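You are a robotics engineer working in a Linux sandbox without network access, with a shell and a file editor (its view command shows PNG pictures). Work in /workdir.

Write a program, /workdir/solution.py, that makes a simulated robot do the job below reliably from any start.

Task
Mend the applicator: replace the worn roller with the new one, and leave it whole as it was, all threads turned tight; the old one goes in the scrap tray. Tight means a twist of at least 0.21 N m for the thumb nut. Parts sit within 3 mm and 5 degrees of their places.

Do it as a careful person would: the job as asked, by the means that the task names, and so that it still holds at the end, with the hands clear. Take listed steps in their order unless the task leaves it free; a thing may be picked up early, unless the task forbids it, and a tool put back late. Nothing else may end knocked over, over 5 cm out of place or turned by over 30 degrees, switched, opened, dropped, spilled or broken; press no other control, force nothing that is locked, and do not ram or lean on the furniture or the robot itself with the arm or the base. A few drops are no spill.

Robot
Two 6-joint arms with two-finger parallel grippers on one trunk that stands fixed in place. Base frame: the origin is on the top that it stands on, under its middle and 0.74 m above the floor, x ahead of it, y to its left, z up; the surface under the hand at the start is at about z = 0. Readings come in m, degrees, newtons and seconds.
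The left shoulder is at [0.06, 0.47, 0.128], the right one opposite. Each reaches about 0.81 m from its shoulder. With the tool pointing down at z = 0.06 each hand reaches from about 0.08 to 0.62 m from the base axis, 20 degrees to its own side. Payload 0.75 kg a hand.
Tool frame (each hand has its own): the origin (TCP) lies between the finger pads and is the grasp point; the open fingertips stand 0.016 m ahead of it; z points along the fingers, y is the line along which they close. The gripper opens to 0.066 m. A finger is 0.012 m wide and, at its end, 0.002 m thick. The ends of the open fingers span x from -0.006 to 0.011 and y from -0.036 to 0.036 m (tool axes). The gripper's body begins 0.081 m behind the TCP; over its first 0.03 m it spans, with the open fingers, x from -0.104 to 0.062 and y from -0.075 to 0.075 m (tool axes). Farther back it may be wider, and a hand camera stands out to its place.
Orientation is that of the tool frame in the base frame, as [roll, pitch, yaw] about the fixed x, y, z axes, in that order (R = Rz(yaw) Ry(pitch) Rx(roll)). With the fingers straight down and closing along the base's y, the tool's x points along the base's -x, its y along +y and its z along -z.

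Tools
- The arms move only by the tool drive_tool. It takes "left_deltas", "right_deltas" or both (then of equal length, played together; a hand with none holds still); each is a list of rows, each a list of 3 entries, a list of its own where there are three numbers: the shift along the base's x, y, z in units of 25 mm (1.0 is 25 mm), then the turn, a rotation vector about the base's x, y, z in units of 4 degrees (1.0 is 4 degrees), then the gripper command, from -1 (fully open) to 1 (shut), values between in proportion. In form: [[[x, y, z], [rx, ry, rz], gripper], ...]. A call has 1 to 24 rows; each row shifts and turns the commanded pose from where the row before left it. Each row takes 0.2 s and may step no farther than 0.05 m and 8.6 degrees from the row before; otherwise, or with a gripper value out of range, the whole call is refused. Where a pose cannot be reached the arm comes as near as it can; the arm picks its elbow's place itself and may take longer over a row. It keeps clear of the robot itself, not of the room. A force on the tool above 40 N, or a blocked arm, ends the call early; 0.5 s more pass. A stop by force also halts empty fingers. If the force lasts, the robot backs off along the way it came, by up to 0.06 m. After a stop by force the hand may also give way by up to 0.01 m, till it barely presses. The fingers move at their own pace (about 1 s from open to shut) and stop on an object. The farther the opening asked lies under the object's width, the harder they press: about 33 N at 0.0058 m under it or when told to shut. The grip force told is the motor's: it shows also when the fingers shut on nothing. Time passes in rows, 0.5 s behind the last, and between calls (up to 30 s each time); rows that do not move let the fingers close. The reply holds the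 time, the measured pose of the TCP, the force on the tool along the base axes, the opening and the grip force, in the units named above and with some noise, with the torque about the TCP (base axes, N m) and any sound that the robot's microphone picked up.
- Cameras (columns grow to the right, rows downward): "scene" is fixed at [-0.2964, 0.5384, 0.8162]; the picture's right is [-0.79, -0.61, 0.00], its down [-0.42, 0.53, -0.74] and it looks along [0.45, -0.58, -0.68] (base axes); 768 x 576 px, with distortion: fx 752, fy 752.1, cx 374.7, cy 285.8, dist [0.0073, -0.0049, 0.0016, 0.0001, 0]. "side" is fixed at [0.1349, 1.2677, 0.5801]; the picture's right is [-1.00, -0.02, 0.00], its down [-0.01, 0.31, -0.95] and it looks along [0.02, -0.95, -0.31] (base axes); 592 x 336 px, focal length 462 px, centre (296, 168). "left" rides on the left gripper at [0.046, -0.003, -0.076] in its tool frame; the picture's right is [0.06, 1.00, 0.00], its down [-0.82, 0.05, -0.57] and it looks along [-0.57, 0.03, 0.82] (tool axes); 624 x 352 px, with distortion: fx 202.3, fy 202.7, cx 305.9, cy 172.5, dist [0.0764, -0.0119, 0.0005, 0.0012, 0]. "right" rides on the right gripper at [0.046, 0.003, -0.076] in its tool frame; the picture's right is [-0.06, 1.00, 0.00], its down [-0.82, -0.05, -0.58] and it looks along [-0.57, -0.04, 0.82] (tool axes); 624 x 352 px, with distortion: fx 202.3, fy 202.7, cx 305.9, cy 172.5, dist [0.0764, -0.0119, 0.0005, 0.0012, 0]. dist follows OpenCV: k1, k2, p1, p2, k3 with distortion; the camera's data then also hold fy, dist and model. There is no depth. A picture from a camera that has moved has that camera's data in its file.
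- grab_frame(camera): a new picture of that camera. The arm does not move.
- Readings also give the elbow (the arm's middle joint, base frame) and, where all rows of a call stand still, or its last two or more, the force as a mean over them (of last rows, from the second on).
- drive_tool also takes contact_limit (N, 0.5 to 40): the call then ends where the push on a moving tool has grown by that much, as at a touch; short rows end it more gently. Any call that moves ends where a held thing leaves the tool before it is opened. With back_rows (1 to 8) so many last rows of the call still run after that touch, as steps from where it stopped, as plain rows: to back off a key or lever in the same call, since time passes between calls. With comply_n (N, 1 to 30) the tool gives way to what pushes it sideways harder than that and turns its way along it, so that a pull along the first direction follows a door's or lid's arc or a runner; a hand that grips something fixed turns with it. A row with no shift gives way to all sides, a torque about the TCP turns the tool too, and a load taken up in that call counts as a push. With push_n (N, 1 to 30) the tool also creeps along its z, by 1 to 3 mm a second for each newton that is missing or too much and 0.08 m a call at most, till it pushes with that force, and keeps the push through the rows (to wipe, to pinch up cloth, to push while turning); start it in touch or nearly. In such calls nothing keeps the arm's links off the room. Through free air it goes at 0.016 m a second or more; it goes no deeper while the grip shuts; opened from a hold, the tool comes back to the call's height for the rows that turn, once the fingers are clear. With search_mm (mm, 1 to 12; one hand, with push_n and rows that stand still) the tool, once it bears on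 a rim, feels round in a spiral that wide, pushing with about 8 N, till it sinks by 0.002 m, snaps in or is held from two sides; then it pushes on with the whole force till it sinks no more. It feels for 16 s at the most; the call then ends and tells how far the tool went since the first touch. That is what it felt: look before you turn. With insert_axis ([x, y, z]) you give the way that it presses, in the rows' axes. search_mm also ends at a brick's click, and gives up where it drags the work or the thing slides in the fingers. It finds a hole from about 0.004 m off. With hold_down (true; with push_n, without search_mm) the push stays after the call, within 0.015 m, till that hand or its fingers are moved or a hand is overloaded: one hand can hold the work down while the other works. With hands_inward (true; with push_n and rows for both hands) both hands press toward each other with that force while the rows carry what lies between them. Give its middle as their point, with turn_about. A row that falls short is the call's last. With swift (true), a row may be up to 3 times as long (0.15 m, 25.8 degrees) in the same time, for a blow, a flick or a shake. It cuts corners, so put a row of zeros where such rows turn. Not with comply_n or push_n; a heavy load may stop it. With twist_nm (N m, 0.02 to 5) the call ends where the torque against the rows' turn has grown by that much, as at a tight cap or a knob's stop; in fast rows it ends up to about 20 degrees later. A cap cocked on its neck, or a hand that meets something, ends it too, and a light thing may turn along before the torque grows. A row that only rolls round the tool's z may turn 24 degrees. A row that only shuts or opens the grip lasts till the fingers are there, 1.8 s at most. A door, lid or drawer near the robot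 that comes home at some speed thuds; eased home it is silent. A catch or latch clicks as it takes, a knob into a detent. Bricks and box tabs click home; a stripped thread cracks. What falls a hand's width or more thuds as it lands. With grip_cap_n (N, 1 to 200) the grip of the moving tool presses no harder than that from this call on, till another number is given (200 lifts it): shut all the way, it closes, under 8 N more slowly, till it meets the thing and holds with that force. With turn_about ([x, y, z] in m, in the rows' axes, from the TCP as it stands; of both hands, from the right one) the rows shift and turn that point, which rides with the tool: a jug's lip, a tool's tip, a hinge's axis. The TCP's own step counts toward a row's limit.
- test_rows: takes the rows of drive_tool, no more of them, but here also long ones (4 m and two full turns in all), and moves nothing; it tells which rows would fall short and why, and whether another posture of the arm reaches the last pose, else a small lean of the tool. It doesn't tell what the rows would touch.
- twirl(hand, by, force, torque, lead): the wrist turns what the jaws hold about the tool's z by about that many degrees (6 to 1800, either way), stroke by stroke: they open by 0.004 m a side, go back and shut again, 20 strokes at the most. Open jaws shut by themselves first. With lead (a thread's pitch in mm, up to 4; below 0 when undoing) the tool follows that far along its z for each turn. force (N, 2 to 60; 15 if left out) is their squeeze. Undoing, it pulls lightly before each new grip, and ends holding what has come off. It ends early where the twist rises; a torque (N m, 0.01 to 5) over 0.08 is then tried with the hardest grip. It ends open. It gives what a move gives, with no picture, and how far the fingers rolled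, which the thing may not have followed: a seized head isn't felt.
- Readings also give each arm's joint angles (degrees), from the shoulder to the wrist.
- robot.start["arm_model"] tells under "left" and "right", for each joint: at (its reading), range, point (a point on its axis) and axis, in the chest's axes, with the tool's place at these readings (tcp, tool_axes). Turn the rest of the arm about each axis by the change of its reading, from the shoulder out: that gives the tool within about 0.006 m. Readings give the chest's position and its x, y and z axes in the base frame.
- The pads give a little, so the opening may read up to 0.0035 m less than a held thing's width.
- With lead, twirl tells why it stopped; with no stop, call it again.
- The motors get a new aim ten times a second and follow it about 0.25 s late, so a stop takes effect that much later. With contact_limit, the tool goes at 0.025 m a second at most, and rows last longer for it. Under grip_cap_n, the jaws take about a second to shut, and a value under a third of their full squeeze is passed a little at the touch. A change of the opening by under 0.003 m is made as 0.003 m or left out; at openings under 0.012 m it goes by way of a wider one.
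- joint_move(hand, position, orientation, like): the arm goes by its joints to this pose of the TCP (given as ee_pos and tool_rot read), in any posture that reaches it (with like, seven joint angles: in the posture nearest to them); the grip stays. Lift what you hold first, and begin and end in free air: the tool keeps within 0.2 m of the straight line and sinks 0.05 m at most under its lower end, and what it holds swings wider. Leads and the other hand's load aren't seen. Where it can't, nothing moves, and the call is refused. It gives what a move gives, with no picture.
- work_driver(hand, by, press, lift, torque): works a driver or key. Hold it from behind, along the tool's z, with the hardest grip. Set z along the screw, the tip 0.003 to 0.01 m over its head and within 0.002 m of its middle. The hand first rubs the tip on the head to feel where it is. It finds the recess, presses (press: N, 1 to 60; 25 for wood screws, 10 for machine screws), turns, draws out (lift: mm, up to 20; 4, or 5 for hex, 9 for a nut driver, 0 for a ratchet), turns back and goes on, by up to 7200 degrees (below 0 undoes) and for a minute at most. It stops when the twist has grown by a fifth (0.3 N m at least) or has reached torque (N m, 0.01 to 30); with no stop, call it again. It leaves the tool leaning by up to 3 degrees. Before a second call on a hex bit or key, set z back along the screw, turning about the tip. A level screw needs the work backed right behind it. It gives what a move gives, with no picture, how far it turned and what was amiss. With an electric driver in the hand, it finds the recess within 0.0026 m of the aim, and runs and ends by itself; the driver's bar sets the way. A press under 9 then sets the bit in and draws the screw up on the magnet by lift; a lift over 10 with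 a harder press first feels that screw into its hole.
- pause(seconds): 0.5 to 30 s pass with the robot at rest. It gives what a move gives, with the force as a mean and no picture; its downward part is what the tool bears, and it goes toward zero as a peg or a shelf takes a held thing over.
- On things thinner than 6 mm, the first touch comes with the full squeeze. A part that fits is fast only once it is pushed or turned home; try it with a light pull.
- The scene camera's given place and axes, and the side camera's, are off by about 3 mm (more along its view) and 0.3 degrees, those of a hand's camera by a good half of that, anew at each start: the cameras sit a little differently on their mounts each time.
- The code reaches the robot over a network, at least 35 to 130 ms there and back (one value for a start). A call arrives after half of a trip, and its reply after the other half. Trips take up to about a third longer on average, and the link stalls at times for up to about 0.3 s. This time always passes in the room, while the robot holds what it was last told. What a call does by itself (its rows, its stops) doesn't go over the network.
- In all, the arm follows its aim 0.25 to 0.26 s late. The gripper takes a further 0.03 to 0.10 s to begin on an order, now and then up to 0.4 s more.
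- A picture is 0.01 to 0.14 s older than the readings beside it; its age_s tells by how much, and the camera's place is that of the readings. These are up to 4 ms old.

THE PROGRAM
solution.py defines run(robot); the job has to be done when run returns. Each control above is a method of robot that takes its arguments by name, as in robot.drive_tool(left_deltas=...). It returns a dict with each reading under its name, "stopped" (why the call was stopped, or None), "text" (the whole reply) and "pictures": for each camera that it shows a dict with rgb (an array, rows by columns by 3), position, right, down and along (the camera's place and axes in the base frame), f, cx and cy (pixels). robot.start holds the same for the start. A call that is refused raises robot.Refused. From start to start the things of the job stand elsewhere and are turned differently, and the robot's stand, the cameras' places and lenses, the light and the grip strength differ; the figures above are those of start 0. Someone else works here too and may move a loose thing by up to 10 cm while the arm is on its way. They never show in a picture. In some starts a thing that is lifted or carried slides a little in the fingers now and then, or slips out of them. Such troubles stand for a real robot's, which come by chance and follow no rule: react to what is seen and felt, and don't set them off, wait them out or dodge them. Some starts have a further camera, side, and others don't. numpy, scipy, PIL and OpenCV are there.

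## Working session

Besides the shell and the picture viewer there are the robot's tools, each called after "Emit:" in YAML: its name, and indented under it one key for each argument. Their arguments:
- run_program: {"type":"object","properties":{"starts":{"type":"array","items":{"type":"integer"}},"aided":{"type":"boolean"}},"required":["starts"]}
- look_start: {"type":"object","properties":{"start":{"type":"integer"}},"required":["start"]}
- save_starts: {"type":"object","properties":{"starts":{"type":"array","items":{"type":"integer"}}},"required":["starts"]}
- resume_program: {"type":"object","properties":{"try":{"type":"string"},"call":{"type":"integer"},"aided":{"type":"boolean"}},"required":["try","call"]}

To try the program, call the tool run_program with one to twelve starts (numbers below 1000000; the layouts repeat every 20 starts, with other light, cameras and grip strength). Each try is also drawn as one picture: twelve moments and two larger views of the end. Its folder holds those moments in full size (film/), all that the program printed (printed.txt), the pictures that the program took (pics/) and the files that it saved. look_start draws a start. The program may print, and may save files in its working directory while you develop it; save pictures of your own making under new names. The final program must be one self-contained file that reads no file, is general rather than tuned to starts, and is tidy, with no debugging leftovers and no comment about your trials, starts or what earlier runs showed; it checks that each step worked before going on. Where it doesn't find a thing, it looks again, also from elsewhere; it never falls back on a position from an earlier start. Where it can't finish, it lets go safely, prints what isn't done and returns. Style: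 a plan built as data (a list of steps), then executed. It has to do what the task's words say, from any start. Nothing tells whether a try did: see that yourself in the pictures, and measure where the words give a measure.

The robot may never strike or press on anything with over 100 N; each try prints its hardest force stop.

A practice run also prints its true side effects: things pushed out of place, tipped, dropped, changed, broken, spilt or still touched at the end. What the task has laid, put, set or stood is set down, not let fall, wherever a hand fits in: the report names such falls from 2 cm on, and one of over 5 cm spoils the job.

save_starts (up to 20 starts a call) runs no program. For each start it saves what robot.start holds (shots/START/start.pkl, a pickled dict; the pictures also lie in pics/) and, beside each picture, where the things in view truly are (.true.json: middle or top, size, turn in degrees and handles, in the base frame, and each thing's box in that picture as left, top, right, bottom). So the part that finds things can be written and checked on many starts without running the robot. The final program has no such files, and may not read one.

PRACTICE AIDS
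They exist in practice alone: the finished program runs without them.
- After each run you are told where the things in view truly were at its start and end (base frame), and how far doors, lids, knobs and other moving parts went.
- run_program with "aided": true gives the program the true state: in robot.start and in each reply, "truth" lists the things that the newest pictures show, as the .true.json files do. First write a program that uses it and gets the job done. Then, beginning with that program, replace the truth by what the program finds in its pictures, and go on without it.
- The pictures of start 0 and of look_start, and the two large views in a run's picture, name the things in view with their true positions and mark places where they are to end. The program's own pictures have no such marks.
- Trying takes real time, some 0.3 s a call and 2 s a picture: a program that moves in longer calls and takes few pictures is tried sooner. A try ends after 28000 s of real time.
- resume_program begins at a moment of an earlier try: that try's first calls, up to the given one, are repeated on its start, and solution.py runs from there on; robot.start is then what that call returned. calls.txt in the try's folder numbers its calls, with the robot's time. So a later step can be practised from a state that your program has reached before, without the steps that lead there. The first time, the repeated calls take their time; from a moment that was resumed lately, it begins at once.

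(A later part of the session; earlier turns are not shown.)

```bash
cd /workdir; ls -R runs/002_start0 | head -70; head -c 7000 runs/002_start0/printed.txt; head -5 runs/002_start0/calls.txt | cut -c1-400
```

```text
runs/002_start0:
calls.txt
film
film.png
log.pkl
pics
printed.txt
solution.py

runs/002_start0/film:
00_0s.png
01_5s.png
02_10s.png
03_10s.png
04_16s.png
05_21s.png
06_26s.png
07_34s.png
08_39s.png
09_39s.png
10_44s.png
11_44s.png

runs/002_start0/pics:
000_left.json
000_left.png
000_right.json
000_right.png
000_scene.json
000_scene.png
000_side.json
000_side.png
003_right.json
003_right.png
032_right.json
032_right.png
034_right.json
034_right.png
037_right.json
037_right.png
039_right.json
039_right.png
042_right.json
042_right.png
044_right.json
044_right.png
047_right.json
047_right.png
048_scene.json
048_scene.png
/workdir/runs/002_start0 ['.link', 'solution.py', 'printed.txt', 'pics'] True 3.13.15 (main, Aug  5 2026, 12:25:43) [GCC 15.3.0]
['Refused', 'start']
cmd [ 0.2  -0.2   0.25] err mm [1.3 1.4 1.5] rot [-0.5  0.2  0. ] F [1.6, 3.8, 2.4] T [-0.12, 0.08, -0.02] j [62.5, -9.6, 0.0, 96.3, 0.0, 93.9, 62.5] None t 2.4 []
clock: 2.4
left_ee_pos: [0.3962, 0.4705, 0.2523]
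left_tool_rot: [-179.9, -0.8, -180.0]
left_force: [-0.7, 0.4, -0.9]
left_wrist_torque: [0.0, -0.12, 0.0]
left_width: 0.0659
left_grip_force: 0.1
left_joint angles: [-0.1, -3.8, 0.0, 89.8, 0.1, 94.8, -0.2]
left_elbow: [0.0999, 0.4701, 0.4309]
right_ee_pos: [0.2013, -0.1986, 0.2515]
right_tool_rot: [-179.5, -0.2, -180.0]
right_force: [1.6, 3.8, 2.4]
right_wrist_torque: [-0.12, 0.08, -0.02]
right_width: 0.0659
right_grip_force: 0.0
right_joint angles: [62.5, -9.6, 0.0, 96.3, 0.0, 93.9, 62.5]
right_elbow: [0.0639, -0.4619, 0.4339]
right joints allow a turn about the tool's z of: [110.0, -230.0]
chest position: [-0.0, -0.0, 0.128]
chest axes: [[1.0, 0.0, 0.0], [0.0, 1.0, 0.0], [0.0, 0.0, 1.0]]
cmd [ 0.18 -0.15  0.2 ] err mm [0.2 1.2 3.2] rot [ 0.2 -0.2  0.1] F [-0.3, -0.2, 1.8] T [-0.13, 0.09, -0.04] j [69.6, -3.1, 0.0, 98.4, -0.1, 84.4, 69.5] None t 4.1 []
taken
dict_keys(['stopped', 'text', 'taken', 'truth', 'pictures'])
cmd [ 0.18 -0.15  0.2 ] err mm [0.1 1.2 2.9] rot [ 0.2 -0.2  0.1] F [0.5, -0.3, 1.6] T [-0.08, 0.08, 0.02] j [69.6, -3.1, 0.0, 98.4, -0.1, 84.4, 69.5] None t 5.2 []
cmd [ 0.18 -0.15  0.2 ] err mm [0.1 1.2 2.8] rot [ 0.1 -0.2  0.1] F [0.5, -0.1, 1.9] T [-0.14, 0.11, -0.01] j [69.6, -3.0, 0.0, 98.4, -0.1, 84.4, 69.5] None t 6.2 []
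cmd [ 0.181 -0.15   0.2  ] err mm [-0.7  1.3  2.7] rot [ 0.2 -0.2  0.1] F [0.0, 1.7, 1.4] T [-0.11, 0.09, 0.04] j [69.6, -3.0, 0.0, 98.5, -0.1, 84.4, 69.5] None t 7.3 []
cmd [ 0.182 -0.15   0.2  ] err mm [-1.2  1.   2.1] rot [ 0.1 -0.2  0. ] F [-0.8, -1.0, 1.7] T [-0.11, 0.09, -0.01] j [69.5, -3.0, 0.0, 98.5, -0.1, 84.3, 69.5] None t 8.3 []
cmd [ 0.183 -0.15   0.2  ] err mm [-1.   0.8  1.6] rot [ 0.1 -0.2  0. ] F [-1.1, -2.1, -0.2] T [0.0, 0.06, 0.0] j [69.2, -2.9, 0.0, 98.5, -0.1, 84.3, 69.2] None t 9.3 []
cmd [ 0.184 -0.15   0.2  ] err mm [-1.2  0.3  1.6] rot [ 0.1 -0.2  0. ] F [0.0, -0.5, -0.3] T [0.1, 0.02, -0.01] j [69.1, -2.9, 0.0, 98.5, -0.1, 84.3, 69.1] None t 10.4 []
cmd [ 0.185 -0.15   0.2  ] err mm [-1.3  0.1  1.6] rot [-0.  -0.2 -0.1] F [0.3, -0.5, 0.8] T [-0.06, 0.04, -0.01] j [69.0, -2.9, 0.0, 98.6, -0.1, 84.3, 69.0] None t 11.4 []
cmd [ 0.184 -0.15   0.2  ] err mm [-0.3  0.   1.5] rot [-0.  -0.2 -0.1] F [-0.1, -0.2, 1.2] T [-0.06, 0.08, -0.02] j [69.0, -2.9, 0.0, 98.6, -0.1, 84.3, 69.0] None t 12.4 []
cmd [ 0.183 -0.15   0.2  ] err mm [ 0.6 -0.3  0.9] rot [-0.1 -0.2 -0.1] F [1.0, 2.1, 1.8] T [-0.08, 0.08, 0.06] j [69.0, -2.9, 0.0, 98.7, -0.1, 84.3, 69.0] None t 13.5 []
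cmd [ 0.182 -0.15   0.2  ] err mm [ 1.3 -0.3  0.7] rot [-0.1 -0.2 -0. ] F [0.4, 0.7, 0.5] T [-0.04, 0.08, -0.01] j [69.0, -2.9, 0.0, 98.7, -0.2, 84.2, 69.0] None t 14.5 []
cmd [ 0.181 -0.15   0.2  ] err mm [ 1.  -0.1  0.4] rot [-0.2 -0.2 -0. ] F [0.9, 2.5, 0.9] T [0.03, 0.06, 0.01] j [69.2, -2.9, 0.0, 98.8, -0.2, 84.2, 69.2] None t 15.5 []
cmd [ 0.18 -0.15  0.2 ] err mm [1.1 0.2 0.2] rot [-0.2 -0.1 -0. ] F [1.1, 2.0, 0.7] T [-0.01, 0.02, 0.02] j [69.4, -2.9, 0.0, 98.8, -0.2, 84.2, 69.3] None t 16.6 []
cmd [ 0.18  -0.149  0.2  ] err mm [ 0.1 -0.6  0.2] rot [-0.2 -0.1 -0. ] F [-0.4, 0.5, 0.2] T [0.0, 0.05, 0.01] j [69.5, -2.9, 0.0, 98.8, -0.2, 84.2, 69.5] None t 17.6 []
cmd [ 0.18  -0.148  0.2  ] err mm [-0.3 -1.4  0.3] rot [-0.2 -0.2 -0. ] F [0.1, -2.5, -1.5] T [0.13, -0.02, 0.0] j [69.6, -2.9, 0.0, 98.8, -0.2, 84.2, 69.6] None t 18.6 []
cmd [ 0.18  -0.147  0.2  ] err mm [-0.3 -2.3  0.4] rot [-0.2 -0.2 -0. ] F [-0.6, -2.7, -0.7] T [0.05, 0.02, 0.03] j [69.6, -2.9, 0.0, 98.8, -0.2, 84.3, 69.6] None t 19.7 []
cmd [ 0.18  -0.146  0.2  ] err mm [-1.  -2.7  0. ] rot [-0.2 -0.1 -0. ] F [-1.3, -3.9, -1.2] T [0.06, 0.04, 0.0] j [69.7, -2.8, 0.0, 98.7, -0.2, 84.3, 69.7] None t 20.7 []
cmd [ 0.18  -0.145  0.2  ] err mm [-0.7 -2.8 -0.5] rot [-0.2 -0.1 -0. ] F [-1.5, -4.4, -2.1] T [0.01, 0.01, -0.02] j [69.8, -2.6, 0.0, 98.6, -0.2, 84.3, 69.7] None t 21.7 []
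cmd [ 0.18  -0.146  0.2  ] err mm [-0.6 -1.7 -0.4] rot [-0.2 -0.1 -0. ] F [-1.1, -3.7, -1.1] T [0.04, 0.01, -0.01] j [69.8, -2.6, 0.0, 98.5, -0.2, 84.3, 69.7] None t 22.8 []
cmd [ 0.18  -0.147  0.2  ] err mm [-0.6 -0.6 -0.4] rot [-0.2 -0.2 -0. ] F [-0.4, -1.8, 0.0] T [-0.03, 0.02, -0.01] j [69.8, -2.6, 0.0, 98.5, -0.2, 84.3, 69.7] None t 23.8 []
cmd [ 0.18  -0.148  0.2  ] err mm [-0.6  0.4 -0.4] rot [-0.2 -0.2 -0. ] F [0.8, 0.7, 0.4] T [-0.06, 0.05, 0.0] j [69.8, -2.6, 0.0, 98.5, -0.2, 84.3, 69.7] None t 24.8 []
cmd [ 0.18  -0.149  0.2  ] err mm [-0.7  1.1 -0.7] rot [-0.3 -0.1 -0. ] F [1.4, 2.4, 1.6] T [-0.08, 0.06, -0.02] j [69.8, -2.6, 0.0, 98.6, -0.2, 84.2, 69.7] None t 25.9 []
cmd [ 0.18 -0.15  0.2 ] err mm [-0.6  1.  -1.8] rot [-0.5 -0.1 -0. ] F [2.2, 4.9, 1.5] T [-0.01, 0.03, -0.01] j [69.7, -2.6, 0.0, 98.8, -0.2, 84.2, 69.7] None t 26.9 []
cmd [ 0.18 -0.15  0.15] err mm [-0.1 -1.2  4.5] rot [ 0.2 -0.5  0. ] F [1.1, 0.3, 2.0] T [-0.14, 0.1, -0.01] j [69.6, -2.0, 0.0, 106.7, -0.4, 75.0, 69.6] None t 28.3 []
cmd [ 0.18  -0.035  0.15 ] err mm [ 2.3 -2.8 -1.2] rot [-0.3 -0.4 -0. ] F [-2.1, -5.2, -1.7] T [0.16, 0.0, 0.0] j [74.4, 18.8, 0.0, 79.6, -0.4, 81.8, 74.4] None t 30.5 []
cmd [ 0.18  -0.265  0.15 ] err mm [-0.4  0.3  0.5] rot [-0.2 -0.5 -0. ] F [1.4, 3.6, 1.4] T [0.01, -0.08, -0.01] j [60.2, -21.0, 0.0, 126.3, -0.5, 74.6, 60.3] None t 33.9 []
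cmd [ 0.18  -0.265  0.15 ] err mm [-0.9 -1.7  1.1] rot [ 0.2  0.7 -0.2] F [-0.5, -0.9, -1.7] T [0.11, -0.14, 0.04] j [59.0, -21.2, 0.0, 126.4, 0.7, 75.1, -31.0] None t 37.2 []
cmd [ 0.18 -0.15  0.15] err mm [ 0.2 -1.2  1.8] rot [ 0.   0.8 -0.3] F [-1.7, -2.7, -1.7] T [0.11, -0.09, 0.02] j [68.9, -1.5, 0.0, 106.5, 0.8, 75.2, -21.1] None t 39.4 []
cmd [ 0.18 -0.15  0.12] err mm [0.9 0.5 4. ] rot [ 0.4  0.7 -0.3] F [0.0, 0.9, 1.9] T [-0.12, 0.05, 0.0] j [68.9, 0.3, 0.0, 110.1, 0.8, 69.6, -21.1] None t 40.8 []
cmd [ 0.18 -0.15  0.15] err mm [-0.6 -2.4 -6.4] rot [-1.    1.2  -0.21] F [0.1, 0.1, -2.9] T [0.1, -0.09, 0.02] j [68.9, -0.6, 0.0, 107.1, 0.8, 74.9, -21.1] None t 42.1 []
cmd [ 0.18  -0.035  0.15 ] err mm [-1.  -1.2 -2. ] rot [-0.1  0.9 -0.2] F [-1.9, -5.9, -1.1] T [0.17, -0.04, 0.02] j [74.3, 19.1, 0.0, 79.4, 0.8, 81.9, -15.6] None t 44.1 []
1 2.4 s drive_tool
2 4.1 s drive_tool
3 4.2 s grab_frame
4 5.2 s drive_tool
5 6.2 s drive_tool
```

```bash
cd /workdir; cat > mont.py <<'E'
import sys,cv2,numpy as np,glob,os
def mont(files,out,cols=2,scale=1.0,gamma=1.0):
    ims=[]
    for f in files:
        im=cv2.imread(f) if isinstance(f,str) else f
        if gamma!=1: im=(255*(im/255.)**gamma).astype(np.uint8)
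        im=cv2.resize(im,None,fx=scale,fy=scale,interpolation=cv2.INTER_CUBIC if scale>1 else cv2.INTER_AREA)
        if isinstance(f,str): cv2.putText(im,os.path.basename(f),(5,15),0,0.5,(0,255,255),1)
        ims.append(im)
    h=max(i.shape[0] for i in ims); w=max(i.shape[1] for i in ims)
    rows=(len(ims)+cols-1)//cols
    M=np.zeros((rows*h,cols*w,3),np.uint8)
    for k,i in enumerate(ims): M[k//cols*h:k//cols*h+i.shape[0],k%cols*w:k%cols*w+i.shape[1]]=i
    cv2.imwrite(out,M)
if __name__=='__main__':
    mont(sys.argv[4:],sys.argv[1],int(sys.argv[2]),float(sys.argv[3]))
E
python3 mont.py view/m.png 2 1.25 runs/002_start0/pics/0{03,32,34,37,39,42,44,47}_right.png; ls -la --time-style=full-iso runs/002_start0/pics runs/002_start0 | awk '{print $7,$9}' | grep -v json
```

```text
 
 
23:18:00.028610828 .
23:16:09.104615566 ..
00:00:00.000000000 calls.txt
23:18:00.012610828 film
00:00:00.000000000 film.png
23:17:49.239604286 log.pkl
23:17:49.218922449 pics
23:17:46.201861206 printed.txt
23:16:09.121735852 solution.py
 
 
 
23:17:49.218922449 .
23:18:00.028610828 ..
00:00:00.000000000 000_left.png
00:00:00.000000000 000_right.png
00:00:00.000000000 000_scene.png
00:00:00.000000000 000_side.png
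00:00:00.000000000 003_right.png
00:00:00.000000000 032_right.png
00:00:00.000000000 034_right.png
00:00:00.000000000 037_right.png
00:00:00.000000000 039_right.png
00:00:00.000000000 042_right.png
00:00:00.000000000 044_right.png
00:00:00.000000000 047_right.png
00:00:00.000000000 048_scene.png
```

View /workdir/view/m.png

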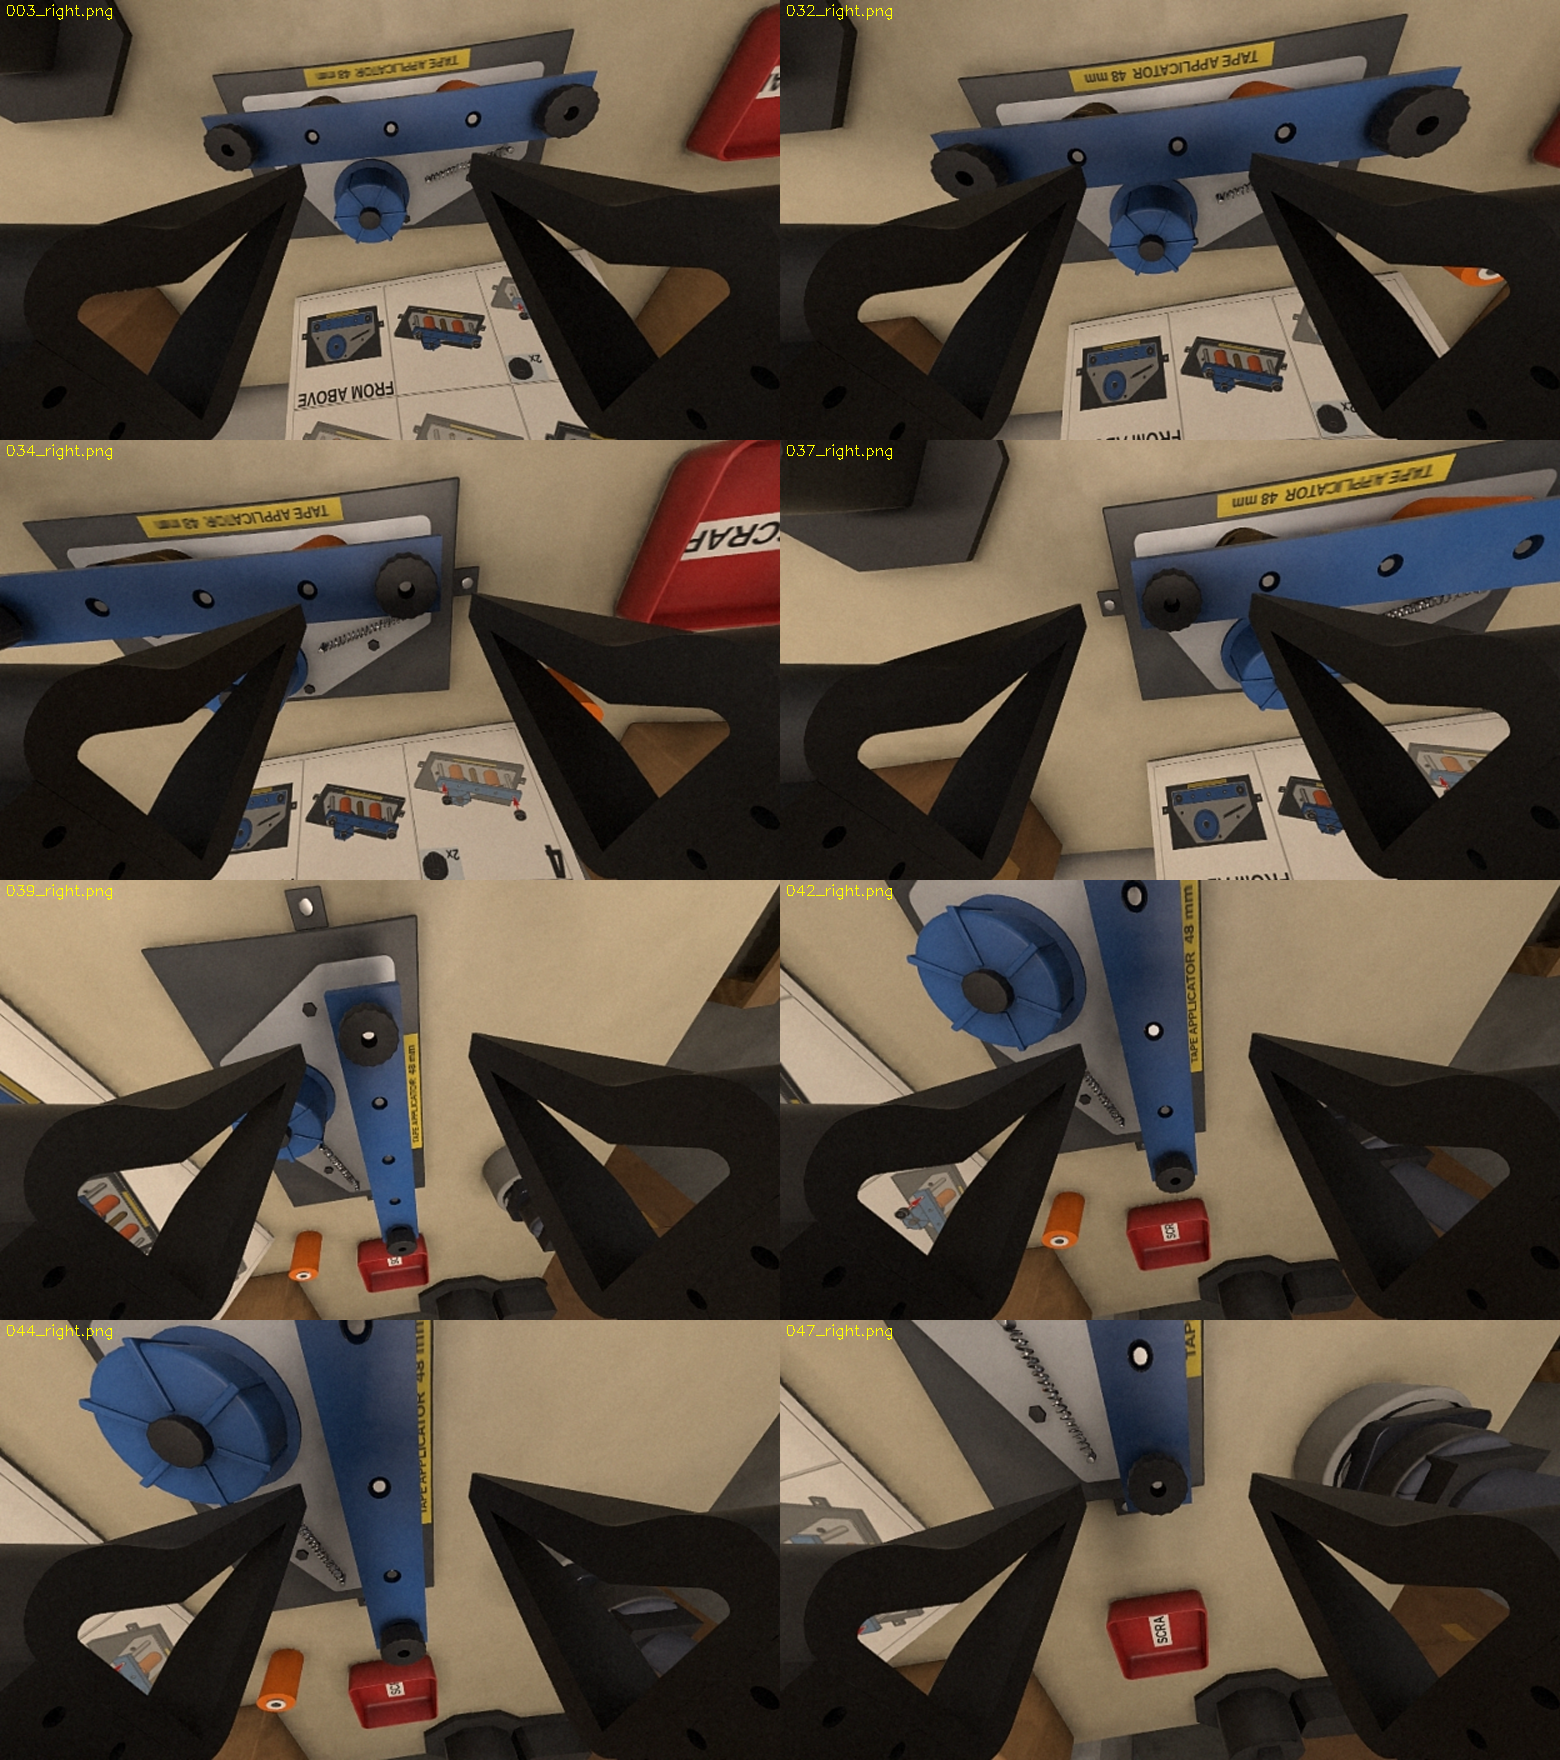

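```bash
cd /workdir
cat > dev0.py <<'E'
import numpy as np, cv2, pickle
from scipy.spatial.transform import Rotation as Rot
def camK(p): return np.array([[p['f'],0,p['cx']],[0,p.get('fy',p['f']),p['cy']],[0,0,1.]]), np.array(p.get('dist',np.zeros(5)),float)
def camR(p): 
    M=np.array([p['right'],p['down'],p['along']]); u,s,v=np.linalg.svd(M); return u@v
def proj(p,X,R=None,c=None):
    R=camR(p) if R is None else R; c=np.array(p['position']) if c is None else c
    K,d=camK(p); Y=(X-c)@R.T; x=Y[...,0]/Y[...,2]; y=Y[...,1]/Y[...,2]; r2=x*x+y*y
    k=1+d[0]*r2+d[1]*r2*r2
    xd=x*k+2*d[2]*x*y+d[3]*(r2+2*x*x); yd=y*k+d[2]*(r2+2*y*y)+2*d[3]*x*y
    return np.stack([K[0,0]*xd+K[0,2],K[1,1]*yd+K[1,2]],-1)
def ortho(p,z,x0,x1,y0,y1,res,R=None,c=None):
    xs=np.arange(x1,x0,-res); ys=np.arange(y1,y0,-res)
    X=np.stack(np.broadcast_arrays(xs[:,None],ys[None,:],z),-1)
    uv=proj(p,X,R,c).astype(np.float32)
    return cv2.remap(p['rgb'][...,::-1].copy(),uv[...,0],uv[...,1],cv2.INTER_CUBIC)
E
python3 - <<'E'
import sys; sys.path.insert(0,'/workdir')
from dev0 import *
from mont import mont
ims=[]
for s in [1,5,16,18]:
    p=pickle.load(open(f'/workdir/shots/{s}/start.pkl','rb'))['pictures']['scene']
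    im=ortho(p,0.012,0.18-0.07,0.18+0.18,-0.15-0.2,-0.15+0.2,0.0005)
    for k in range(0,800,100): cv2.line(im,(k,0),(k,500),(0,255,0),1)
    for k in range(60,500,100): cv2.line(im,(0,k),(800,k),(0,255,0),1)
    ims.append(im)
mont(ims,'/workdir/view/m.png',2,1,0.7)
E
```

```text
(no output)
```

View /workdir/view/m.png

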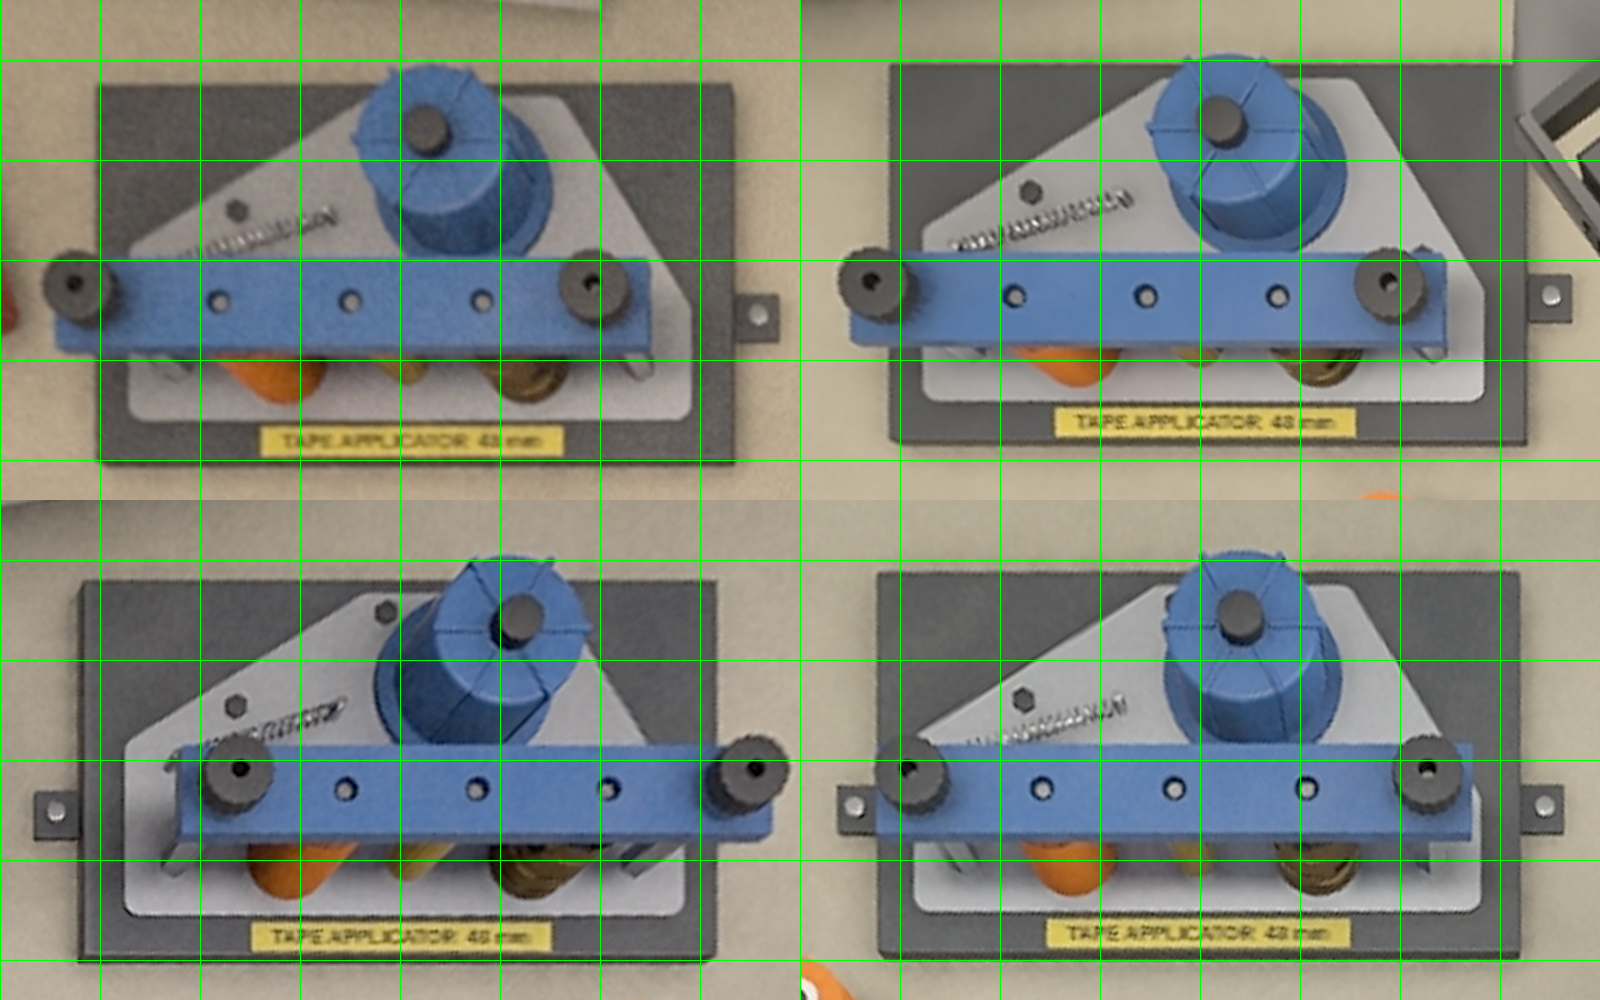

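```bash
cd /workdir; python3 - <<'E'
import cv2,numpy as np
a=cv2.imread('runs/002_start0/pics/032_right.png')[0:240,110:570]
b=cv2.imread('runs/002_start0/pics/039_right.png')[0:240,90:550]
im=np.vstack([a,b]); im=(255*(im/255.)**0.75).astype(np.uint8)
cv2.imwrite('view/m.png',cv2.resize(im,None,fx=3,fy=3,interpolation=cv2.INTER_CUBIC))
E
```

```text
(no output)
```

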